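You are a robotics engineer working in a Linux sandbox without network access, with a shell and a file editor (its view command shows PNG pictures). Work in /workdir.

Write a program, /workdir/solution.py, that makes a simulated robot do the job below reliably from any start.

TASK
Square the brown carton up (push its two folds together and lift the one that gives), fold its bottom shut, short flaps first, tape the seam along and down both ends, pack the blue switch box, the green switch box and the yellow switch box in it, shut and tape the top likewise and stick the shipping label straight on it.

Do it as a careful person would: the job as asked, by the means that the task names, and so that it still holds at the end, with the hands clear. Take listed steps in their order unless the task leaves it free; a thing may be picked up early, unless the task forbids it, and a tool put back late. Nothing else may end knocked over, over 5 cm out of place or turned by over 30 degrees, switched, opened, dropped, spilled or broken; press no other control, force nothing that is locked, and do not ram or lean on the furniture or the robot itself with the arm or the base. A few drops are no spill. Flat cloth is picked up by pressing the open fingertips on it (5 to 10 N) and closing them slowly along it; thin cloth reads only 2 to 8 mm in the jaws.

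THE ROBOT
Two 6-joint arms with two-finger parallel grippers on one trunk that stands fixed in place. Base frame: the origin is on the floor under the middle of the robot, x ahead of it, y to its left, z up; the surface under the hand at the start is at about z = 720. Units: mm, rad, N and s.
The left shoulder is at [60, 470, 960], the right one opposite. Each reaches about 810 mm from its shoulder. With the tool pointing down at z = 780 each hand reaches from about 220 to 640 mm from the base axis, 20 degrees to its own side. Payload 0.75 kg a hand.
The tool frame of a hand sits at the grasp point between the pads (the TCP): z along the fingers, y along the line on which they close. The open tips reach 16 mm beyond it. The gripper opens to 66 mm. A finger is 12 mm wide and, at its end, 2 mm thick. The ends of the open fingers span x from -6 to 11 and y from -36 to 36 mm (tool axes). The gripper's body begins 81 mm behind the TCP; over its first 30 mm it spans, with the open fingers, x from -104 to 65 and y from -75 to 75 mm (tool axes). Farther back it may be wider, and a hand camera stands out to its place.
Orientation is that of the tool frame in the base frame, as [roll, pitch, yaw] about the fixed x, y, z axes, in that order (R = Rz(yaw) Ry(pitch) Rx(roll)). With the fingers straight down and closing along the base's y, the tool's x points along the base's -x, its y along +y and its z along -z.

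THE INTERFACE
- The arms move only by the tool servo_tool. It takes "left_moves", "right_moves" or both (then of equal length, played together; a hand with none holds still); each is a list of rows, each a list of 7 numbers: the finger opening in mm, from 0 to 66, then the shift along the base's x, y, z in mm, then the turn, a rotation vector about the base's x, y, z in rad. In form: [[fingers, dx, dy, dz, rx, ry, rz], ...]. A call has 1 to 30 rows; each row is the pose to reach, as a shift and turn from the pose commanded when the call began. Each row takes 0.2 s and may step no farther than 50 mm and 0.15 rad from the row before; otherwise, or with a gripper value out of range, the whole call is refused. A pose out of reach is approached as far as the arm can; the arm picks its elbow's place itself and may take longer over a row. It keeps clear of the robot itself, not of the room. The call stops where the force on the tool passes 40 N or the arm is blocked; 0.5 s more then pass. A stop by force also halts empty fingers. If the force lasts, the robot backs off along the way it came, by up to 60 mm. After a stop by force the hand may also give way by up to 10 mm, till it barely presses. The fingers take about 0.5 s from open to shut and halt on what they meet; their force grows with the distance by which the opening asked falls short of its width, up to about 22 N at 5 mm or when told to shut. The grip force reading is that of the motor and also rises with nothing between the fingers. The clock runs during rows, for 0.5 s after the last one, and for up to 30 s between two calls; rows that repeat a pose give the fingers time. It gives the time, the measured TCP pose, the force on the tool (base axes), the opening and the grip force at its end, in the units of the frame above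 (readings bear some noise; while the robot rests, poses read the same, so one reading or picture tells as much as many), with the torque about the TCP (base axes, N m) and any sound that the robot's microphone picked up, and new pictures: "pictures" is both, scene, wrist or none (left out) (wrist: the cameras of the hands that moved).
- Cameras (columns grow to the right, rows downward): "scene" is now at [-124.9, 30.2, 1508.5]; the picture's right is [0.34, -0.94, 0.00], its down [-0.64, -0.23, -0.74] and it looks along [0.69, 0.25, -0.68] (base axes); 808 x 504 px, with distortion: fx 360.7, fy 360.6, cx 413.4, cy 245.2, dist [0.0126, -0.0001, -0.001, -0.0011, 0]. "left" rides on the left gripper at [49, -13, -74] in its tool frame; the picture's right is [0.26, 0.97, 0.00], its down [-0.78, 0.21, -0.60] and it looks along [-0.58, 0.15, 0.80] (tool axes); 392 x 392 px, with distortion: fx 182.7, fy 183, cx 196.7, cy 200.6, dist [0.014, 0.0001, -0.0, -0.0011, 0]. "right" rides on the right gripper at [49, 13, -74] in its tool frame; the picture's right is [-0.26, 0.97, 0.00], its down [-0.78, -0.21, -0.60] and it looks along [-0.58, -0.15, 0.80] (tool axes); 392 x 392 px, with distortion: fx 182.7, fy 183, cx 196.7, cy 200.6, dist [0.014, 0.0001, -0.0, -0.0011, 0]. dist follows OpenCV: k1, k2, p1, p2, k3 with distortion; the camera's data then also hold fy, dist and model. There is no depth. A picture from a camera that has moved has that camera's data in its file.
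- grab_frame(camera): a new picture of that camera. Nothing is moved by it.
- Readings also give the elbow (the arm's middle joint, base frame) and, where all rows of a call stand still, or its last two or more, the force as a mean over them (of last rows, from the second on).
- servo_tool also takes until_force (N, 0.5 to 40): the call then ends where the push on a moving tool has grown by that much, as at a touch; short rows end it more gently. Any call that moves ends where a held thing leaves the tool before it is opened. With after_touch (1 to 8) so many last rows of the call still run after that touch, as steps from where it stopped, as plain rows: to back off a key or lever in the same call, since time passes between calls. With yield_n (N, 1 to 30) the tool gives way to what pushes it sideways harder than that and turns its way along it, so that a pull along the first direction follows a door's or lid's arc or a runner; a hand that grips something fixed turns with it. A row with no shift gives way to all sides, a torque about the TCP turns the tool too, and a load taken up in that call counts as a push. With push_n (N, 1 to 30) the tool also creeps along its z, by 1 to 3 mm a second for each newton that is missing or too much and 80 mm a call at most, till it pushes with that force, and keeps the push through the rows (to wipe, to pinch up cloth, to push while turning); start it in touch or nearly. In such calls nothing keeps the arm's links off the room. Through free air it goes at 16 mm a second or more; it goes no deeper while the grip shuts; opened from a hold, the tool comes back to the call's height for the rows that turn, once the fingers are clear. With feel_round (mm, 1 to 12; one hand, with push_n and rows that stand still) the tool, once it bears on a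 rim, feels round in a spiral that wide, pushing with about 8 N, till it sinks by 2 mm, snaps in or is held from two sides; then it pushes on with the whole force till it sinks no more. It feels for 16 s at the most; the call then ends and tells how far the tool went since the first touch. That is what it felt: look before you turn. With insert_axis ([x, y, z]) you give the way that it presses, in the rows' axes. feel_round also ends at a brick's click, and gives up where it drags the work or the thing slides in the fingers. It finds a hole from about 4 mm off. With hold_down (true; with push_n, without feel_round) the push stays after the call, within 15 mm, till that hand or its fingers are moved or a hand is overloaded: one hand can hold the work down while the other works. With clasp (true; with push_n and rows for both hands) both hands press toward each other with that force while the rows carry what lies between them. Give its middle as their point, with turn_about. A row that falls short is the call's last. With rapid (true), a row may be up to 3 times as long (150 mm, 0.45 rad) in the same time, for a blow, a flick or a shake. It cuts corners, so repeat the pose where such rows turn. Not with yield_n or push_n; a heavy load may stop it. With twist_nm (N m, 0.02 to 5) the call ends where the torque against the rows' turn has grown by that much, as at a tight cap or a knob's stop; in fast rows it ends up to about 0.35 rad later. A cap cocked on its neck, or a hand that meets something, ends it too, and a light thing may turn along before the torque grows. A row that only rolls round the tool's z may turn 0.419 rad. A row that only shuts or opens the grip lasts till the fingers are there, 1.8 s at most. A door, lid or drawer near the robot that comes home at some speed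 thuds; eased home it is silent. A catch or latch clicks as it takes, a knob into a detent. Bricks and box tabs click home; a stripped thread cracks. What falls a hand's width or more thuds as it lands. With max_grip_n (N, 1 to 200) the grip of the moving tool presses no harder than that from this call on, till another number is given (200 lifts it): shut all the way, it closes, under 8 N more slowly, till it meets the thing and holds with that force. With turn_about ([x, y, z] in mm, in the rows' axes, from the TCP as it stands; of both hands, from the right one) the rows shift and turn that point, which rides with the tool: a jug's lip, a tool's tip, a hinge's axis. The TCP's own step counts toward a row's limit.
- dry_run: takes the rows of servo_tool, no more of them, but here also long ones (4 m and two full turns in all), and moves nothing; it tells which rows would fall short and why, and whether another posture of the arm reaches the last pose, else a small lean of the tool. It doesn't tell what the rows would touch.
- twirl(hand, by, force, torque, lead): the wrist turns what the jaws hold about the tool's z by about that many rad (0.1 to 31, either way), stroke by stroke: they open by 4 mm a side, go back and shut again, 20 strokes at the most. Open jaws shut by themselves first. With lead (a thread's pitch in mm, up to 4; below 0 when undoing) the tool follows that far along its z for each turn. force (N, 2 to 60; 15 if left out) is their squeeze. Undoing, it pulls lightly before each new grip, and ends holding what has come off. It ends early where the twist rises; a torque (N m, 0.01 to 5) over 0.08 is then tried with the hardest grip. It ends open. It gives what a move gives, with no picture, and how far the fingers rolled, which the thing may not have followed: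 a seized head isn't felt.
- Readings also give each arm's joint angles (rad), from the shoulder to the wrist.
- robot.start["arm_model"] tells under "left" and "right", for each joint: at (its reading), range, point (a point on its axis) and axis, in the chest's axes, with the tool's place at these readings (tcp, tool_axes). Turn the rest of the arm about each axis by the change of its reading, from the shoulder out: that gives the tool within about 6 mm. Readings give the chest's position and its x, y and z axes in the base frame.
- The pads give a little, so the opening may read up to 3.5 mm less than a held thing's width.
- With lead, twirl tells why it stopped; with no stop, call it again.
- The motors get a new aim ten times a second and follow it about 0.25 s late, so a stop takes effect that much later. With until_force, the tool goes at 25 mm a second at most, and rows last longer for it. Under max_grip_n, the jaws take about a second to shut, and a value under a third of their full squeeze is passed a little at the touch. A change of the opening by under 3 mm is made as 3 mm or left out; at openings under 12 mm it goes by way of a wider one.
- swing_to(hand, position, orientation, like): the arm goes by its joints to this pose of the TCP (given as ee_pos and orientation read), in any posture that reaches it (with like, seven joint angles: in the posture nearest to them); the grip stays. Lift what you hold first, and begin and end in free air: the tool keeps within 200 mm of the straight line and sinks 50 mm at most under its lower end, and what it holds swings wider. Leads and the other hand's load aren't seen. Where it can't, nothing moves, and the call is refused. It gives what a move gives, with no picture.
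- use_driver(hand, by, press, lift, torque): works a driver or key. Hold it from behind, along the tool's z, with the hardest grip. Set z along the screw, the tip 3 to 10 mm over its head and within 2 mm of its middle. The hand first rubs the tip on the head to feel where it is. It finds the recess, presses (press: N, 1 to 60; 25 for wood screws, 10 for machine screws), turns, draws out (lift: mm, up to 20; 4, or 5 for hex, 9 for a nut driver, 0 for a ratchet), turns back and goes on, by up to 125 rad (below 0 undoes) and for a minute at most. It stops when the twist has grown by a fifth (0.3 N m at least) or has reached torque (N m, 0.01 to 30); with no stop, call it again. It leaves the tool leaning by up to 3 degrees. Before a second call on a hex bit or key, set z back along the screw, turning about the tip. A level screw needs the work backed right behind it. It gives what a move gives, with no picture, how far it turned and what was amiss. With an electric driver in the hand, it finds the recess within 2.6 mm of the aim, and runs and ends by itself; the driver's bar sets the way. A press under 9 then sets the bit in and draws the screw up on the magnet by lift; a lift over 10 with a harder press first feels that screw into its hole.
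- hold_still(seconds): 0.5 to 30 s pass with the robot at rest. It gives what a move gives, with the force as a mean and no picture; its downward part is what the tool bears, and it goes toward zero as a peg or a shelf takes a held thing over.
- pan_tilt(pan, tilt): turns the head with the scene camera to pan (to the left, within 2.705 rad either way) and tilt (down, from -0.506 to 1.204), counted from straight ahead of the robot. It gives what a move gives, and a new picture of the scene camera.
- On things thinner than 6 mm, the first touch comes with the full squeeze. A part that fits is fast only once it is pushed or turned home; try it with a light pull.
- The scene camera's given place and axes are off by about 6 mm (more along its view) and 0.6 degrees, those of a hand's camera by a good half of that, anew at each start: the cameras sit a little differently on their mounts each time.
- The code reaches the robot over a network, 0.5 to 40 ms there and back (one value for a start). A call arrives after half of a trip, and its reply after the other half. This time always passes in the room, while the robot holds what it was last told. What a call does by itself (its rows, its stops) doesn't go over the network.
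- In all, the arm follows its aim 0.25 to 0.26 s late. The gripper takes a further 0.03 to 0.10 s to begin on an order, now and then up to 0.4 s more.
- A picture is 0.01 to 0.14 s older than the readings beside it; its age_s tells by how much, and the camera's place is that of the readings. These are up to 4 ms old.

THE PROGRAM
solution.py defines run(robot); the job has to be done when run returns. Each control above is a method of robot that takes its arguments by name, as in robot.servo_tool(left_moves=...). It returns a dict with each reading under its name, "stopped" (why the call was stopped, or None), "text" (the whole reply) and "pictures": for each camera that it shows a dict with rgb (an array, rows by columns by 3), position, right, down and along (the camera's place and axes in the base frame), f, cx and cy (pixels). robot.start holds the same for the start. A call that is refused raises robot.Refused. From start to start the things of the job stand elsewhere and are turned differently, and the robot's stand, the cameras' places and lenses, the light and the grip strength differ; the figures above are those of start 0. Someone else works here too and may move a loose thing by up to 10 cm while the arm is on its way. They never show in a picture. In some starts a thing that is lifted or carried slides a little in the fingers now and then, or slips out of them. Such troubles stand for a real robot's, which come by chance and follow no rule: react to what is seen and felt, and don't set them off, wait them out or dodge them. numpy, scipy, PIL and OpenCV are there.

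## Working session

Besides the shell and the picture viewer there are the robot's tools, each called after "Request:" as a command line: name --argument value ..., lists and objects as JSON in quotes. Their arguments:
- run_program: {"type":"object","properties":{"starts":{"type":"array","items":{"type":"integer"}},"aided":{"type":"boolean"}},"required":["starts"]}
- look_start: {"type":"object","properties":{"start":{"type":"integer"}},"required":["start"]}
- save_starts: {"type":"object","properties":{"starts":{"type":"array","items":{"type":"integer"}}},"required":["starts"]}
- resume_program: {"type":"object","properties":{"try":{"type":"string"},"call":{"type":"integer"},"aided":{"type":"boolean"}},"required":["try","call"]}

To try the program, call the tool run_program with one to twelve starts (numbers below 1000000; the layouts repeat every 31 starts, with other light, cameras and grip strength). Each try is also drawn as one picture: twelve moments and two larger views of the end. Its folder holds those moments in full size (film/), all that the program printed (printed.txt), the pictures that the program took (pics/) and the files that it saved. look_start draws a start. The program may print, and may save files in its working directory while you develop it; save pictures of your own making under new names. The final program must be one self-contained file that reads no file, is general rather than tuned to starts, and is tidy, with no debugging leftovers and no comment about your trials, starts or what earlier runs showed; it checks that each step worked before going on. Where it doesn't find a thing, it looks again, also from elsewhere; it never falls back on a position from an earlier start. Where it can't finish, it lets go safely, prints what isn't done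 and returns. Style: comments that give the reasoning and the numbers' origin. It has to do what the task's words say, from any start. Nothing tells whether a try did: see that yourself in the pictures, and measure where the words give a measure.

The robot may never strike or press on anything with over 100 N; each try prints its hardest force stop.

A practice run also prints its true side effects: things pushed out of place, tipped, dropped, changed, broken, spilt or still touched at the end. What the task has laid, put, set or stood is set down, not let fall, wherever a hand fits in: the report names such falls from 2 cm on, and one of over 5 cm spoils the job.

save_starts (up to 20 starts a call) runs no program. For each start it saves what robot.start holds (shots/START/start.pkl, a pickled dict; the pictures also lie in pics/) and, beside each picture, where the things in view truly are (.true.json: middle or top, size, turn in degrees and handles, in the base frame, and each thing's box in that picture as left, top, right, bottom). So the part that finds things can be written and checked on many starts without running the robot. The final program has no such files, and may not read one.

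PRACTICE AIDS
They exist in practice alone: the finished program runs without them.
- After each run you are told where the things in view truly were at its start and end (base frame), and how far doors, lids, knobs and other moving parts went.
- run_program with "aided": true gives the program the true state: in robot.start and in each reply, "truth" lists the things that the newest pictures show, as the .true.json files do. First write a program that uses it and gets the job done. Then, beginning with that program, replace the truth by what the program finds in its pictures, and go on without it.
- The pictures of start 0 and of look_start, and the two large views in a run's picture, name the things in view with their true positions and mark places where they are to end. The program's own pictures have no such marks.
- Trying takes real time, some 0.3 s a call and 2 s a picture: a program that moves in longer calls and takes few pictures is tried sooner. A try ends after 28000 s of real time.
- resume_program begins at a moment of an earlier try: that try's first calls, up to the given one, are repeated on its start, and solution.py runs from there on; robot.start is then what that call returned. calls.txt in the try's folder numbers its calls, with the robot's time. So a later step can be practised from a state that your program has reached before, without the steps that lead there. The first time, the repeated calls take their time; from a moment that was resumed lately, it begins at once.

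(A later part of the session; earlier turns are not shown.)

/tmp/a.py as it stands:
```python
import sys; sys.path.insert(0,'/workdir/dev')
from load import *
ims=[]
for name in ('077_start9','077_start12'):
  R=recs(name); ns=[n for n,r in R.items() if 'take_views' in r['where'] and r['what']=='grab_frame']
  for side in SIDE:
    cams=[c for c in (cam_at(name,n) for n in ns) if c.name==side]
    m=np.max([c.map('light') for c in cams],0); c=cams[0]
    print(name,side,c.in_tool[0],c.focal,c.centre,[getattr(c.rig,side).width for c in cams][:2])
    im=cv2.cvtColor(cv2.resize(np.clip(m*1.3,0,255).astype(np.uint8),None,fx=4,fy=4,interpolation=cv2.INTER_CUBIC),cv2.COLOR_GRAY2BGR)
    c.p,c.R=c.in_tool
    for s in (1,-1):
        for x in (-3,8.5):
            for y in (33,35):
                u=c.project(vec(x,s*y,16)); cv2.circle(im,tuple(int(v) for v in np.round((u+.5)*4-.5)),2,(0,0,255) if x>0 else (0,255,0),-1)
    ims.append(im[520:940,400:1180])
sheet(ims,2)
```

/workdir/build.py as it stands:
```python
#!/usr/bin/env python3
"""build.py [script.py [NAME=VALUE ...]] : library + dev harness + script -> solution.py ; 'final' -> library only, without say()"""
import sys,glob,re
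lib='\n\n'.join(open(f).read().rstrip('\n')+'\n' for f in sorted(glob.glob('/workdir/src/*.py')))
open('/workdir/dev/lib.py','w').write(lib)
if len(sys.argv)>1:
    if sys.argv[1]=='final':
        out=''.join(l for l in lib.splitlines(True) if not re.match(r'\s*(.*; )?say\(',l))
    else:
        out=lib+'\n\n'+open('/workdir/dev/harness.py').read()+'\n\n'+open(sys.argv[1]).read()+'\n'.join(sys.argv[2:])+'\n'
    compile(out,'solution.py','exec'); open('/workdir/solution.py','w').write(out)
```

View /workdir/v/b.png

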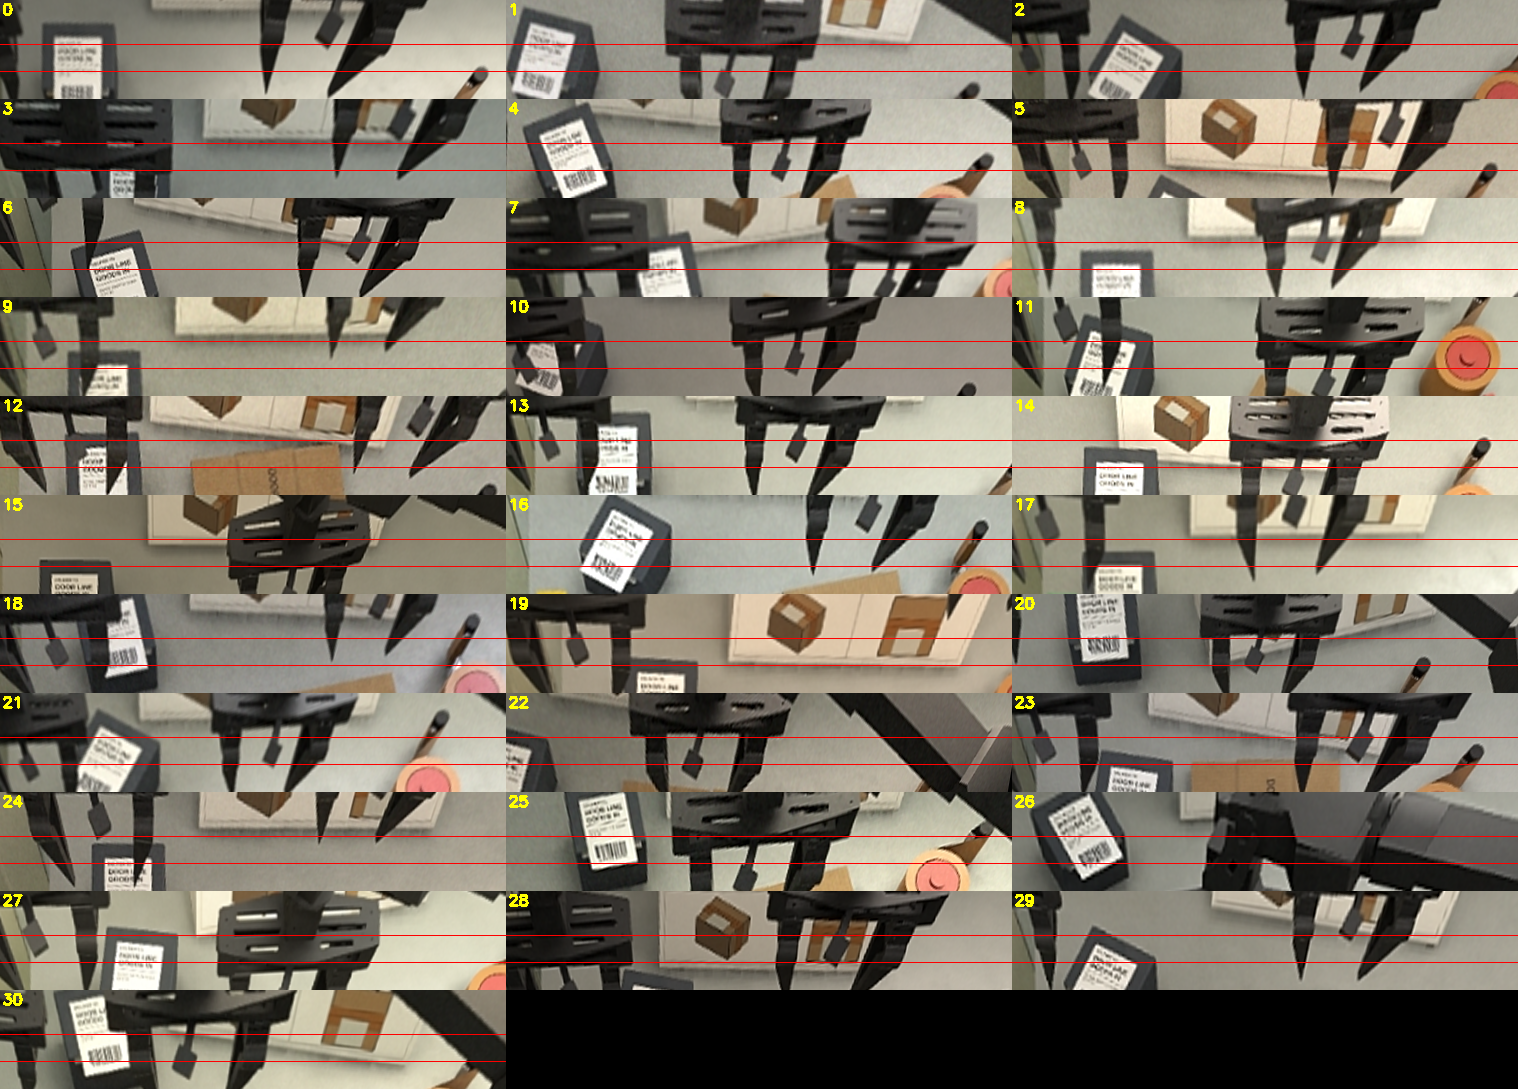

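```bash
cd /workdir; cat src/m_pack.py src/o_room.py; cat simall.sh
```

```text
# ----------------------------------------------------------------------------------------------
# The switch boxes.  A box's frame lies under its middle, x along it; a grip is the hand in that frame.
# ----------------------------------------------------------------------------------------------
BOX_MASS = 0.2
BOX_BALLS = np.array([(x, 0, BOX[2] / 2, 38) for x in (-38, 0, 38)])
FLOOR = 2 * CARD + 0.5             # of the carton, over the bench


def box_grip(dip, ahead=0.0):
    return hand_at(vec(ahead, 0, BOX[2] - 19), aim(0, dip))


# Only at this slant does the hand fit between the long flaps: its camera then ends 110 mm before
# the fingertips and its mount 35 mm beyond them, so the box is held that far beyond its middle.
PACKING_GRIP = box_grip(60, 30)
PLAIN_GRIPS = [box_grip(dip) for dip in (80, 65, 50)] + [box_grip(65, ahead) for ahead in (-36, 30)]
OFF_MIDDLE = 27.0                  # the gripper, 154 mm wide, gets no nearer to an end of the carton
RELAY = vec(350, 20)               # where both hands get at a box with ease
SLOT = 76.0                        # the room that a box needs with the fingers beside it


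def reaching(place, grip, opening=OPEN):
    """The hand's way down onto a box at this place."""
    grasp = compose(on_bench(place), grip)
    return [(*raised(grasp, height), opening) for height in (110, 35, 0)]


def way_to_box(job, arm, place, grips, obstacles):
    """The best way down to a box that stands there: its merit, the grip, and the place end for end as it
    suits.  The fingers count as closed on it, as their slanted backs just nudge a close neighbour aside."""
    options = [(min(job.merit(arm, reaching(spot, grip, BOX[1]), obstacles), AMPLE), grip, spot)
               for grip in grips for spot in (place, place + np.pi * Z)]
    return max(options, key=lambda option: option[0])


def take_box(job, arm, colour, grip):
    """Lift the box; its place, or None if it has gone."""
    place = way_to_box(job, arm, job.places[colour], [grip], job.things(colour))[2]
    job.begin({arm: reaching(place, grip)})
    for stage, speed in ((1, 150), (2, 50)):
        camera = job.rig.look(arm.side)
        place = Fit(lambda x: [(camera, box_shape(colour, x))], place, (5, 5, 0.06), (14, 9, 6, 4), spacing=4).x
        say('   box',colour,place/(1,1,DEG),round(filled(camera, box_shape(colour, place)),2))
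        if filled(camera, box_shape(colour, place)) < 0.7:
            break
        job.move({arm: [reaching(place, grip)[stage]]}, speed)
    else:
        if arm.pose[0][2] < arm.target[0][2] + 7:      # else a finger stands on something
            job.rig.grip(arm, 0, rest=2)
    if not BOX[2] - 6 < arm.width < BOX[1] + 5:
        job.let_go(arm)
        job.move({arm: reaching(place, grip)[:1]})
        job.note(colour, find_box(job.rig.look(arm.side), colour))
        return None
    del job.places[colour]
    p, R = invert(grip)
    arm.load, arm.held = (BOX_MASS, p + R @ (BOX[2] / 2 * Z)), moved(BOX_BALLS, (p, R))
    job.back_off(arm, 100, 100)
    return place


def set_box_down(job, arm, colour, place, grip):
    path = reaching(place, grip, 0.0)
    job.begin({arm: path})
    job.move({arm: [raised(path[2], 15)]})
    job.move({arm: path[2:]}, 30, push={arm: -1 * Z}, rest=1)
    job.let_go(arm)
    job.places[colour] = place
    job.back_off(arm, 90)


def place_for_box(job, colour, reserved):
    """An arm, its grip, and a place to which it can bring the box, clear of the reserved balls; or
    None.  Best is one from which the right hand can pack it, else one that the left can come back to."""
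    standing = Carton("upright", WORK).shape()
    now, later, others = job.things(colour), joined(job.things(colour, "carton"), standing), joined(*job.shapes(colour), standing)
    holds = sorted(((way_to_box(job, arm, job.places[colour], [grip], now)[0], arm, grip)
                    for grip in PLAIN_GRIPS for arm in (job.right, job.left)), key=lambda hold: -hold[0])
    holds = [hold[1:] for hold in holds if hold[0] > min(holds[0][0] - 2, 3)]
    # The bench's near edge and its sides may lie close, but what stands on it shows how far it goes.
    across = np.concatenate([shape.centres[:, 1] + s * np.abs(shape.axes[:, 1]).sum(1) for shape in job.shapes() for s in (1, -1)])
    spots = []
    for x, y in sorted(((x, y) for x in range(320, 680, 20) for y in range(-600, 400, 20)), key=lambda s: norm(s - RELAY)):
        for turn in (0, -30, 30, -60, 60, 90):
            spot = vec(x, y, heading(vec(x, y) - shoulder("right")[:2]) + turn * DEG)
            balls = placed(BOX_BALLS, spot)
            if across.min() + 26 < balls[:, 1].min() and balls[:, 1].max() < across.max() - 26:
                spots.append((min([clearance(balls, others)] + [gap_between(balls, zone) + 6 for zone in reserved]), spot))
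    for need, direct in ((AMPLE - 1, True), (3, True), (3, False))[:2 + len(reserved)]:
        for spot in (spot for room, spot in spots if room > need):
            if not direct or way_to_box(job, job.right, spot, [PACKING_GRIP], later)[0] > need:
                for arm, grip in holds:
                    merit, _, place = way_to_box(job, arm, spot, [grip], now if direct else joined(now, later))
                    if merit > need and (direct or arm is job.left):
                        return arm, grip, place
    return None


def shift_box(job, colour, *reserved):
    """Set the box down in a better place; False if there is none."""
    plan = place_for_box(job, colour, reserved)
    say('   shift',colour,job.places[colour]/(1,1,DEG),plan and (plan[0].side,plan[2]/(1,1,DEG)))
    if plan:
        arm, grip, place = plan
        carry_box(job, arm, colour, grip, lambda: set_box_down(job, arm, colour, place, grip))
    return bool(plan)


def carry_box(job, arm, colour, grip, deliver):
    """Take the box and deliver it; if that goes wrong, it goes back where it stood."""
    source = take_box(job, arm, colour, grip)
    try:
        if source is not None:
            deliver()
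    except Failed:
        job.withdraw(arm)
        if arm.load:
            set_box_down(job, arm, colour, source, grip)


def in_carton(carton, x, y):
    """The place of a box that lies across the carton."""
    return vec(*carton.at(x, y, 0)[:2], carton.place[2] + SQUARE)


def look_inside(job):
    """For each box in the carton, from where to where it reaches along the carton."""
    arm, carton = job.right, job.carton
    R = aim(carton.place[2] / DEG + 90, 98)
    job.begin({arm: [(*hand_at(carton.at(0, -35, 205), R, local=CAMERA_AT), OPEN)]})
    camera, (p, R), inside = job.rig.look("right"), carton.pose, {}
    for colour in BOXES:
        place = find_box(camera, colour, FLOOR)
        if place is not None:
            x, y, _ = (on_bench(place)[0] - p) @ R
            half = np.abs(level(place[2] - carton.place[2])) @ BOX / 2
            if abs(x) < LENGTH / 2 and abs(y) < WIDTH / 2:
                inside[colour] = (x - half, x + half)
            say('   inside',colour,np.round((x,y,half)))
    return inside


def free_span(inside):
    """The stretch of the carton's floor without a box on it that the hand can best get at."""
    ends = [-LENGTH / 2, *np.ravel(sorted(inside.values())), LENGTH / 2]
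    return max(zip(ends[::2], ends[1::2]), key=lambda span: np.ptp(np.clip(span, -65, 65)))


def make_room(job, low, high):
    """Push the boxes to the carton's ends with the backs of the fingers."""
    arm, carton = job.right, job.carton

    def pushing(x, height, opening):
        return (*compose(on_bench(in_carton(carton, x, 12), FLOOR + height + 7), box_grip(68, 17)), opening)

    start = np.clip((low + high) / 2, -24, 24)
    job.begin({arm: [pushing(start, 170, 0.0), pushing(start, 0, 0.0)]})
    if not job.carton_stayed():
        return
    job.move({arm: [pushing(start, 130, 0.0), pushing(start, 32, 0.0)]}, 120)
    job.move({arm: [pushing(start, 0, 0.0)]}, 60)
    for edge, x in ((low, -18), (high, 18)):
        if abs(edge) < 50:
            # Opened at a stroke, the fingers would knock the box over.
            job.move({arm: [pushing(start + k * (x - start), 0, arm.opening + k * (OPEN - arm.opening))
                            for k in np.linspace(0.2, 1, 5)]}, 40, rest=1)
            start = x
    job.move({arm: [pushing(start / 2, 30, OPEN), pushing(start / 2, 170, OPEN)]}, 120)


def put_in(job, x):
    arm, carton = job.right, job.carton

    def carrying(y, height, opening=0.0):
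        return (*compose(on_bench(in_carton(carton, x, y), FLOOR + height), PACKING_GRIP), opening)

    job.begin({arm: [carrying(2, 225), carrying(12, 0)]})
    if not job.carton_stayed():
        raise Jammed("the carton has been moved")
    job.move({arm: [carrying(2, 160), carrying(12, 110), carrying(12, 12)]}, 100)
    job.move({arm: [carrying(12, 0)]}, 30, push={arm: -1 * Z}, rest=1)
    job.let_go(arm, 62.0)
    job.move({arm: [carrying(12, 38, 62.0), carrying(12, 170, 62.0), carrying(12, 200, 62.0)]}, 120)


def pack_next(job):
    """One step toward a packed carton; True once all the boxes are seen to lie in it."""
    job.look_round()
    job.find_carton(flaps=UPPER_FLAPS, within=40.0, turn=8)
    inside = look_inside(job) if set(BOXES) - set(job.places) else {}
    waiting = [colour for colour in BOXES if colour not in inside]
    if not waiting:
        return True
    colour, (low, high) = waiting[0], free_span(inside)
    # The first box goes toward the left end, the second toward the right, the last between them.
    x = np.clip((-OFF_MIDDLE, OFF_MIDDLE, (low + high) / 2)[len(inside)], -OFF_MIDDLE, OFF_MIDDLE)
    if min(x - low, high - x) < SLOT / 2:
        make_room(job, low, high)
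    elif colour not in job.places:
        job.places[colour] = job.search(colour)
    elif way_to_box(job, job.right, job.places[colour], [PACKING_GRIP], job.things(colour))[0] > 2:
        carry_box(job, job.right, colour, PACKING_GRIP, lambda: put_in(job, x))
    elif not shift_box(job, colour):
        raise Failed(f"the {colour} box is out of reach")
    return False
# ----------------------------------------------------------------------------------------------
# Making room.  The flat carton lies hemmed in, or askew, or too far off for the left hand, so it
# is slid to where both hands can get at its folds, and boxes in the way are set aside.
# ----------------------------------------------------------------------------------------------
HANDY = vec(390, -160, -87 * DEG)          # where both arms are stiffest along the carton
NEAREST = 348                              # x of its middle; nearer, it would overhang the bench too far
SLIDING = 6.0                              # N on each hand
BENCH_FRICTION = 0.4


def footprint(length, width):
    """Points that fill a rectangle just over the bench, as balls of no size."""
    return np.array([(u, v, 20, 0) for u in np.linspace(-length / 2, length / 2, 13) for v in np.linspace(-width / 2, width / 2, 9)])


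FLAT_PRINT = footprint(LENGTH + WIDTH, 2 * (LONG_CREASE + FLAP))
OPEN_PRINT = footprint(LENGTH + 30, 2 * (LONG_CREASE + FLAP))


def apart(a, b):
    """How far a corner of the flat carton moves from one place to the other, roughly."""
    return norm((b - a) * (1, 1, 230))


def between(*places, step=25.0):
    return np.vstack([np.linspace(a, b, 2 + int(apart(a, b) / step)) for a, b in zip(places, places[1:])])


def plan_room(job):
    """The places through which to slide the carton (none, if it lies well); the boxes that have to go,
    each with whether it blocks that slide; and balls that fill all the room that is needed."""
    start = job.carton.place
    things = {name: bulk_of(name, place) for name, place in job.places.items()}
    hands = np.vstack([hand_balls(pose[:2], OPEN) for stage in fold_stages(job, np.zeros(3))[1:] for pose in stage.values()]) - (0, 0, BENCH, 0)
    hands = hands[hands[:, 2] - hands[:, 3] < 95]
    at_start = {name: clearance(placed(FLAT_PRINT, start), shape) for name, shape in things.items()}

    def needed(goal):
        return np.vstack([placed(hands, goal), placed(OPEN_PRINT, *between(goal, WORK, step=80)[:-1])])

    def cost(goal, way):
        """1 for a slide, 3 for each box to be moved, and more for each thing that is passed closely."""
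        total = bool(way) + apart(goal, HANDY) / 250 + sum(map(apart, [start] + way, way)) / 500
        swept = placed(FLAT_PRINT, *between(start, *way)) if way else placed(FLAT_PRINT, goal)
        for name, shape in things.items():
            room = clearance(needed(goal) if name in BOXES else placed(hands, goal), shape) + (0 if way else 6)
            room = min(room, clearance(swept, shape) + max(12 - at_start[name], 0))
            squeeze_ = max(14 - room, 0) / 5 if room > 6 else 30 - room
            total += min(squeeze_, 3) if name in BOXES else squeeze_
        return total

    def in_reach(goal):                    # the rising flaps must also miss the robot's table
        return clearance(placed(footprint(340, 262), goal), FURNITURE) > 4 and \
            all(job.merit(arm, path, FURNITURE) > AMPLE for arm, path in together(*fold_stages(job, goal)).items())

    handy = abs(start[2] - HANDY[2]) < 22 * DEG and in_reach(start)
    best = (cost(start, []) if handy else np.inf, start, [])
    goals = [vec(x, y, angle * DEG) for x in range(NEAREST, 470, 12) for y in range(-280, -80, 12) for angle in range(-105, -69, 5)]
    for least, goal in sorted(((cost(goal, []) + 1 + apart(start, goal) / 500, goal) for goal in goals), key=lambda g: g[0]):
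        if least >= best[0]:
            break
        if apart(start, goal) > 8 and in_reach(goal):
            turning = [vec(*spot[:2] + shift, angle) for spot in (start, goal) for shift in ((0, 0), (40, 0), (-40, 0), (0, 40), (0, -40))
                       for angle in (start[2], goal[2])]
            ways = [[goal]] + [[a, b, goal] for a, b in zip(turning[::2], turning[1::2])
                               if abs(goal[2] - start[2]) > 15 * DEG and a[0] >= min(start[0], NEAREST)]
            best = min(best, *((cost(goal, way), goal, way) for way in ways), key=lambda b: b[0])
    total, goal, way = best
    say('   room',round(total,1),start/(1,1,DEG),[w/(1,1,DEG) for w in way])
    if total > 20:
        raise Failed("there is no room to square the carton up")
    swept = placed(FLAT_PRINT, *between(start, *way)) if way else placed(FLAT_PRINT, goal)
    boxes = {name: clearance(swept, things[name]) <= min(6, at_start[name] - 6) for name in BOXES if name in things}
    boxes = {name: on_way for name, on_way in boxes.items() if on_way or clearance(needed(goal), things[name]) <= 6 * bool(way)}
    return way, boxes, np.vstack([swept, needed(goal), placed(OPEN_PRINT, WORK, LYING)])


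def pressing_on(arm, spot, dip, skew, place, height=0.0):
    """A shut hand on this spot of the flat carton, skewed so far from pointing away from its shoulder."""
    p, R = on_bench(place, np.interp(spot[0], (-190, -30), (7.7, 13.4)) + height)      # its folded walls gape a little
    point = p + R @ vec(*spot, 0)
    return hand_at(point, aim(heading(point - shoulder(arm.side)) / DEG + skew, dip), 0.0, TIP_LOWEST)


def pressing_ways(job, arm, places):
    """Spots by which this hand can take the carton along, each with its worth and the hand's path."""
    obstacles, ways = job.things("carton", "bench"), []
    for spot in [vec(u, v) for u in (-170, -135, -85, 0, 85, 135, 170) for v in (0, -60, 60, -110, 110)]:
        for dip, skew in ((80, 0), (72, 0), (72, 30), (72, -30), (65, 0), (65, 30), (65, -30), (60, 0)):
            path = [pressing_on(arm, spot, dip, skew, *stage) for stage in ((places[0], 70), (places[0], 12), *zip(places), (places[-1], 60))]
            # Nearer to the robot than 280 the carton may overhang the bench.
            if all(pose[0][0] > 280 and joint_room(inverse(arm.side, *pose[:2])) > 0.08 for pose in path) and job.merit(arm, path, obstacles) > 5:
                ways.append((spot, 3 * dip - 0.3 * abs(spot[1]), path))     # steep fingers grip best, and walls are firmer than flaps
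                break
    return ways


def sliding_paths(job, places):
    """For each hand, a way onto the carton, along with it and off it; None if there is none."""
    lefts = pressing_ways(job, job.left, places)
    pairs = [(min(norm(a - b), 260) + worth_a + worth_b, left, right)       # only hands far apart can turn it
             for b, worth_b, right in (pressing_ways(job, job.right, places) if lefts else ()) for a, worth_a, left in lefts if norm(a - b) > 150]
    for _, left, right in sorted(pairs, key=lambda pair: -pair[0]):
        if all(gap_between(arm_balls(job.left, inverse("left", *a[:2]), 0), arm_balls(job.right, inverse("right", *b[:2]), 0)) > 15
               for a, b in zip(left, right)):
            return {job.left: left, job.right: right}
    return None


def slide(job, way):
    """Slide the flat carton through these places, or as far as one setting of the hands allows."""
    places = between(job.carton.place, *way, step=45)
    paths = next(filter(None, (sliding_paths(job, places[:count]) for count in range(len(places), 1, -1))), None)
    if paths is None:                      # too far off for one hand: the other draws it nearer, unturned
        places = between(places[0], vec(*way[-1][:2], places[0][2]), step=45)
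        ways = [(worth - norm(spot), arm, path) for arm in job.rig.arms for spot, worth, path in pressing_ways(job, arm, places)]
        if not ways:
            raise Failed("the flat carton is out of the hands' reach")
        paths = dict([max(ways, key=lambda w: w[0])[1:]])
    count = min(map(len, paths.values())) - 3
    say('   slide',count,'of',len(places),*[(np.round(p[2][0]),round(np.arcsin(-p[2][1][2,2])/DEG)) for p in paths.values()])
    job.begin(paths)
    if not job.carton_stayed():
        return
    down = {arm: -SLIDING * Z for arm in paths}
    job.move({arm: path[1:2] for arm, path in paths.items()}, 100)
    job.move({arm: path[2:3] for arm, path in paths.items()}, 30, push=down, rest=1)
    # Each millimetre by which the card is not where it was thought would change the push by 3 N.
    paths = {arm: [raised(pose, arm.pose[0][2] - arm.target[0][2]) for pose in path] for arm, path in paths.items()}
    for n in range(3, count + 2):
        steps = {arm: path[n][0] - path[n - 1][0] for arm, path in paths.items()}
        job.move({arm: path[n:n + 1] for arm, path in paths.items()}, 60,
                 push={arm: down[arm] + BENCH_FRICTION * SLIDING * step / max(norm(step), 5) for arm, step in steps.items()})
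    job.move({arm: [arm.target] for arm in paths}, push=down, rest=1)
    job.move({arm: path[-1:] for arm, path in paths.items()}, 80)
    job.carton = Carton("lying", places[count - 1], FOLDED)


def room_made(job):
    """One step toward room for squaring up; True once there is that room."""
    way, boxes, reserved = plan_room(job)
    if not any(shift_box(job, colour, reserved) for colour in boxes):
        if any(boxes.values()) or (boxes and not way):
            raise Failed("there is no room for the boxes")
        if way:
            slide(job, way)
    return not (boxes or way)
cd /workdir; python3 build.py; (python3 dev/a.py "${1:-range(0,16)}" b > /tmp/o1 2>&1 & python3 dev/a.py "${2:-range(16,31)}" c > /tmp/o2 2>&1; wait); cat /tmp/o1 /tmp/o2 | sed 's/run_tape.[rl].arms:[-0-9]* *//g;s/run_tape.r.furn:-[0-4] *//;s/shift //g' | grep -v '^ *$'
```

```bash
cd /workdir; wc -l src/*; cat build.py; cat dev/full.py; ls runs | tail -5
```

```text
   144 src/a_geom.py
   207 src/b_arm.py
   205 src/c_vision.py
   101 src/d_things.py
   174 src/e_find.py
   102 src/f_travel.py
   109 src/g_survey.py
   143 src/h_job.py
   126 src/i_square.py
    84 src/j_shut.py
   241 src/k_tape.py
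    46 src/l_turn.py
   205 src/m_pack.py
   104 src/n_label.py
   147 src/o_room.py
   145 src/p_run.py
  2283 total
#!/usr/bin/env python3
"""build.py [script.py [NAME=VALUE ...]] : library + dev harness + script -> solution.py ; 'final' -> library only, without say()"""
import sys,glob,re
lib='\n\n'.join(open(f).read().rstrip('\n')+'\n' for f in sorted(glob.glob('/workdir/src/*.py')))
open('/workdir/dev/lib.py','w').write(lib)
if len(sys.argv)>1:
    if sys.argv[1]=='final':
        out=''.join(l for l in lib.splitlines(True) if not re.match(r'\s*(.*; )?say\(',l))
    else:
        out=lib+'\n\n'+open('/workdir/dev/harness.py').read()+'\n\n'+open(sys.argv[1]).read()+'\n'.join(sys.argv[2:])+'\n'
    compile(out,'solution.py','exec'); open('/workdir/solution.py','w').write(out)
SPY=()
LAST=99
def main(rig,job):
    global STEPS
    STEPS=STEPS[:LAST+1]
    work(job,rig.first); rig.look(); rig.T('label','blue','green','yellow','gun')
085_start19
086_start19
087_start19
088_start19
089_start19
```

```bash
cd /workdir; cat src/a_geom.py src/b_arm.py
```

```text
import heapq
import itertools

import cv2
import numpy as np
from scipy.optimize import least_squares
from scipy.spatial.transform import Rotation

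cv2.setNumThreads(1)

# ----------------------------------------------------------------------------------------------
# Geometry.  Millimetres, radians and newtons in the base frame; a pose is (point, rotation).
# ----------------------------------------------------------------------------------------------
X, Y, Z = np.eye(3)
DEG = np.pi / 180
BENCH = 720.0                      # height of the bench top


def vec(*values):
    return np.array(values, float)


def norm(v):
    return float(np.linalg.norm(v))


def unit(v):
    return np.asarray(v, float) / norm(v)


def wrap(angle, period=2 * np.pi):
    return (angle + period / 2) % period - period / 2


def rot_x(a):
    c, s = np.cos(a), np.sin(a)
    return np.array([[1, 0, 0], [0, c, -s], [0, s, c]])


def rot_y(a):
    c, s = np.cos(a), np.sin(a)
    return np.array([[c, 0, s], [0, 1, 0], [-s, 0, c]])


def rot_z(a):
    c, s = np.cos(a), np.sin(a)
    return np.array([[c, -s, 0], [s, c, 0], [0, 0, 1]])


def from_rotvec(v):
    return cv2.Rodrigues(np.asarray(v, float))[0]


def to_rotvec(R):
    return Rotation.from_matrix(R).as_rotvec()


def from_rpy(rpy):
    return rot_z(rpy[2]) @ rot_y(rpy[1]) @ rot_x(rpy[0])


def heading(v):
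    return float(np.arctan2(v[1], v[0]))


def level(angle):
    """The level unit vector with this heading."""
    return vec(np.cos(angle), np.sin(angle), 0)


def compose(a, b):
    return a[0] + a[1] @ b[0], a[1] @ b[1]


def invert(a):
    return -a[1].T @ a[0], a[1].T


# ----------------------------------------------------------------------------------------------
# The arms.  Link lengths and joint ranges are those of robot.start["arm_model"].
# ----------------------------------------------------------------------------------------------
SIDE = {"left": 1, "right": -1}
UPPER_ARM, FOREARM, HAND = vec(59.55, 0, 300), 300.0, 199.7
JOINT_LOW = vec(-3.054, -1.815, 0.035, -3.054, -1.833, -3.054)
JOINT_HIGH = vec(3.054, 1.222, 3.107, 3.054, 2.199, 3.054)
TOOL_IN_LINK = np.array([[0, 0, 1.0], [0, 1, 0], [-1, 0, 0]])
TIP = vec(2.5, 0, 16)              # middle of the shut fingers' ends, tool frame


def aim(azimuth, dip, roll=0.0):
    """Tool rotation, from degrees: the fingers point to azimuth and dip below the level; without
    roll they close level and the hand's camera hangs underneath."""
    return rot_z(azimuth * DEG) @ rot_y(dip * DEG) @ rot_x(roll * DEG) @ TOOL_IN_LINK


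def shoulder(side):
    return vec(60, 470 * SIDE[side], 960)


def chain(side, q):
    """TCP, tool rotation, and a point on and the direction of each joint's axis."""
    s, base = -SIDE[side], shoulder(side)
    waist = rot_z(s * q[0])
    upper = waist @ rot_y(q[1])
    fore = upper @ rot_y(q[2] - np.pi / 2)
    rolled = fore @ rot_x(s * q[3])
    hand = rolled @ rot_y(q[4])
    elbow = base + upper @ UPPER_ARM
    wrist = elbow + fore[:, 0] * FOREARM
    points = np.array([base, base, elbow, wrist, wrist, wrist])
    axes = np.array([s * Z, waist[:, 1], waist[:, 1], s * fore[:, 0], rolled[:, 1], s * hand[:, 0]])
    return wrist + hand[:, 0] * HAND, hand @ rot_x(s * q[5]) @ TOOL_IN_LINK, points, axes


def forward(side, q):
    return chain(side, q)[:2]


def inverse(side, p, R, near=None):
    """Elbow-up joint angles for a pose, in the wrist posture nearest to `near`; None out of reach."""
    s, upper = -SIDE[side], norm(UPPER_ARM)
    w = p - R[:, 2] * HAND - shoulder(side)
    d = norm(w)
    if not 30 < d < upper + FOREARM - 0.01:
        return None
    kink = np.arctan2(UPPER_ARM[0], UPPER_ARM[2])
    lift = np.arctan2(np.hypot(w[0], w[1]), w[2]) - kink \
        - np.arccos((upper ** 2 + d ** 2 - FOREARM ** 2) / (2 * upper * d))
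    bend = np.pi + kink - np.arccos((upper ** 2 + FOREARM ** 2 - d ** 2) / (2 * upper * FOREARM))
    M = (rot_z(heading(w)) @ rot_y(lift + bend - np.pi / 2)).T @ R @ TOOL_IN_LINK.T
    twist, roll = s * np.arctan2(M[1, 0], -M[2, 0]), s * np.arctan2(M[0, 1], M[0, 2])
    pitch = np.arccos(np.clip(M[0, 0], -1, 1))
    q = vec(s * heading(w), lift, bend, twist, pitch, roll)
    return q if near is None else min(q, flipped(q), key=lambda c: np.abs(c - near).sum())


def flipped(q):
    """The other wrist posture for the same pose."""
    return vec(*q[:3], wrap(q[3] + np.pi), -q[4], wrap(q[5] + np.pi))


def joint_room(q):
    """How far the joints are from their nearest end; below 0 if the pose cannot be taken."""
    return -1.0 if q is None else float(np.minimum(q - JOINT_LOW, JOINT_HIGH - q).min())
# The joints are springs with dry friction.  Both were measured from commanded against read
# angles in free air; the link masses (kg) are those that explain the sag.
GIVE = vec(11.5, 5.0, 4.2, 11.0, 6.0, 85.0) * 1e-3     # rad for each N m
STICK = vec(1.5, 3.5, 7.0, 3.5, 3.5, 3.0) * 1e-3       # rad by which a moving joint trails
STICK_PER_NM = vec(0, 2.9, 0, 0, 0, 0) * 1e-3
OPEN = 66.0


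class Failed(Exception):
    """A step did not work and cannot be put right."""


class Jammed(Failed):
    """A hand met something that it should not have, or lost what it held."""


class Arm:
    """One arm, in true coordinates: the readings' errors are constant joint offsets, which the
    survey finds, and sag and friction are added to each command beforehand."""

    def __init__(self, rig, side):
        self.rig, self.side = rig, side
        self.offset = np.zeros(6)          # true joint angles less those read
        self.mount = np.zeros(6)           # true camera place less the given one, tool frame
        self.goal = self.read()            # true joint angles last aimed at
        self.sent = forward(side, self.goal)   # the pose that the controller holds
        self.sense = np.zeros(6)           # which way each joint last moved, -1 to 1
        self.opening = OPEN
        self.unload()

    def unload(self):
        self.point = TIP                   # where the tool pushes, tool frame
        self.load = None                   # (kg, centre in the tool frame) of a held thing
        self.held = ()                     # balls round that thing, tool frame

    def read(self):
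        return np.delete(np.array(self.rig.reading[self.side + "_joint angles"], float), 2)

    @property
    def pose(self):
        return forward(self.side, self.read() + self.offset)

    @property
    def target(self):
        return forward(self.side, self.goal)

    @property
    def tip(self):
        p, R = self.pose
        return p + R @ TIP

    @property
    def force(self):
        return np.array(self.rig.reading[self.side + "_ft_force"], float)

    @property
    def width(self):
        return float(self.rig.reading[self.side + "_grip_width"])

    def command(self, q, sense, push):
        """The pose to ask for so that the joints come to q and the tool pushes with `push`."""
        p, R, points, axes = chain(self.side, q)
        weights = [(0.25, 0.3 * points[1] + 0.7 * points[2], 2), (0.33, 0.4 * points[2] + 0.6 * points[3], 3),
                   (0.48, points[3] + R @ vec(-10, 0, 90), 6)]
        if self.load:
            weights.append((self.load[0], p + R @ self.load[1], 6))
        torque = np.zeros(6)
        for kg, centre, joints in weights:
            torque[:joints] += (np.cross(centre - points, -9.81 * kg * Z) * axes).sum(1)[:joints] / 1000
        pushing = (np.cross(p + R @ self.point - points, push) * axes).sum(1) / 1000
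        lead = (STICK + STICK_PER_NM * np.abs(torque)) * sense + GIVE * (pushing - torque)
        return forward(self.side, np.clip(q - self.offset + lead, JOINT_LOW + 0.003, JOINT_HIGH - 0.003))

    def solve(self, p, R, near=None):
        q = inverse(self.side, np.asarray(p, float), R, self.goal if near is None else near)
        if q is None or joint_room(q - self.offset) < 0:
            raise Failed(f"the {self.side} hand cannot reach {np.round(p)}")
        return q

    def plan(self, poses):
        """Joint angles for the first pose, in the wrist posture from which all of them can be
        followed with the most room to spare, and that room."""
        first = inverse(self.side, *poses[0][:2])
        if first is None:
            return None, -1.0
        options = []
        for start in (first, flipped(first)):
            q, room = start, joint_room(start - self.offset)
            for (p, R, *_), (p2, R2, *_) in zip(poses, poses[1:]):
                turn = to_rotvec(R2 @ R.T)
                count = 1 + int(max(norm(p2 - p) / 15, norm(turn) / 0.06))
                for k in np.arange(1, count + 1) / count:
                    q, before = inverse(self.side, p + (p2 - p) * k, from_rotvec(turn * k) @ R, q), q
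                    if q is None:
                        return None, -1.0
                    room = min(room, joint_room(q - self.offset), 0.9 - np.abs(q - before).max())
            options.append((min(room, 0.25) - 0.002 * np.abs(start - self.goal).sum(), start, room))
        return max(options, key=lambda option: option[0])[1:]


class Rig:
    """The robot: both arms, played together, and the cameras."""

    def __init__(self, robot):
        self.robot, self.reading = robot, robot.start
        self.left, self.right = Arm(self, "left"), Arm(self, "right")
        self.arms = (self.left, self.right)
        self.head = np.zeros(6)            # true place of the scene camera less the given one
        self.sounds = []                   # all that the microphone has picked up

    def call(self, name, **arguments):
        reply = getattr(self.robot, name)(**arguments)
        if "left_joint angles" in reply:
            self.reading = reply
        self.sounds += (reply.get("heard") or "").replace(",", " ").split()
        return reply

    def play(self, rows, push=None, rest=0, **options):
        """Play rows of (joint angles, opening), as many for each arm.  False if the robot stopped."""
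        plans = {}
        for arm, steps in rows.items():
            force = np.zeros(3) if push is None else np.asarray(push.get(arm, np.zeros(3)), float)
            q_before, sense, plans[arm] = arm.goal, arm.sense, []
            for q, opening in list(steps) + [steps[-1]] * rest:
                sense = np.clip(sense + (q - q_before) / 0.002, -1, 1)
                plans[arm].append((q, opening, sense, arm.command(q, sense, force)))
                q_before = q
        plans = self._within_step_limits(plans)
        count = len(next(iter(plans.values())))
        for first in range(0, count, 30):
            moves = {arm.side + "_moves": [
                [float(opening), *map(float, p - arm.sent[0]), *map(float, to_rotvec(R @ arm.sent[1].T))]
                for _, opening, _, (p, R) in plan[first:first + 30]] for arm, plan in plans.items()}
            stopped = self.call("servo_tool", **moves, **options)["stopped"]
            for arm, plan in plans.items():
                arm.goal, arm.opening, arm.sense, arm.sent = plan[first:first + 30][-1]
                if stopped:
                    arm.goal, arm.sent = arm.read() + arm.offset, forward(arm.side, arm.read())
                    arm.sense = np.zeros(6)
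            for arm in self.arms:
                if arm.load and arm.width < 8:
                    arm.unload()
                    raise Jammed(f"the {arm.side} hand has lost what it held")
            if stopped:
                return False
        return True

    @staticmethod
    def _within_step_limits(plans):
        """Split any row that the added corrections made longer than servo_tool allows."""
        result = {arm: [] for arm in plans}
        before = {arm: arm.sent for arm in plans}
        for row in zip(*plans.values()):
            steps = {arm: (entry[3][0] - before[arm][0], to_rotvec(entry[3][1] @ before[arm][1].T))
                     for arm, entry in zip(plans, row)}
            parts = 1 + int(max(max(norm(d) / 48, norm(v) / 0.14) for d, v in steps.values()))
            for arm, entry in zip(plans, row):
                (p, R), (d, v) = before[arm], steps[arm]
                result[arm] += [(*entry[:3], (p + d * k / parts, from_rotvec(v * k / parts) @ R))
                                for k in range(1, parts + 1)]
                before[arm] = entry[3]
        return result

    def move(self, paths, speed=150.0, **options):
        """Straight lines through poses, or (point, rotation, opening), as many for each arm."""
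        rows = {arm: [] for arm in paths}
        now = {arm: (*arm.target, arm.opening, arm.goal) for arm in paths}
        for stage in zip(*paths.values()):
            legs = {arm: (np.asarray(to[0], float) - now[arm][0], to_rotvec(to[1] @ now[arm][1].T))
                    for arm, to in zip(paths, stage)}
            # A row lasts 0.2 s; a turn counts as the way of a point 250 mm from its axis.
            count = max(1, *(int(np.ceil(max(norm(d), 250 * norm(v)) / (0.2 * speed) - 0.01))
                             for d, v in legs.values()))
            for arm, to in zip(paths, stage):
                (p, R, opening, q), (d, v) = now[arm], legs[arm]
                opening = to[2] if len(to) > 2 else opening
                for k in range(1, count + 1):
                    q = arm.solve(p + d * k / count, from_rotvec(v * k / count) @ R, q)
                    rows[arm].append((q, opening))
                now[arm] = (p + d, to[1], opening, q)
        return self.play(rows, **options)

    def swing(self, goals, **options):
        """Go by the joints to these angles: the way for large changes of posture."""
        count = 1
        for arm, q in goals.items():
            way = [forward(arm.side, arm.goal + (q - arm.goal) * k / 8) for k in range(9)]
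            count = max(count, *(int(np.ceil(8 * max(norm(b[0] - a[0]) / 42, norm(to_rotvec(b[1] @ a[1].T)) / 0.13)))
                                 for a, b in zip(way, way[1:])), int(np.abs(q - arm.goal).max() / 0.15))
        return self.play({arm: [(arm.goal + (q - arm.goal) * k / count, arm.opening) for k in range(1, count + 1)]
                          for arm, q in goals.items()}, **options)

    def grip(self, arm, opening, **options):
        return self.play({arm: [(arm.goal, opening)]}, **options)

    def resync(self, arm):
        """servo_tool's rows count from a pose that it does not tell; swing_to sets that pose."""
        p, R = arm.command(arm.goal, arm.sense, np.zeros(3))
        self.call("swing_to", hand=arm.side, position=[float(v) for v in p],
                  orientation=[float(v) for v in Rotation.from_matrix(R).as_euler("xyz")],
                  like=[float(v) for v in np.insert(arm.goal - arm.offset, 2, 0)])
        arm.sent = (p, R)

    def look(self, name="scene"):
        """A new picture, with its camera where it truly is."""
        picture = self.call("grab_frame", camera=name)["pictures"][name]
        return Camera(picture, self, name)
```

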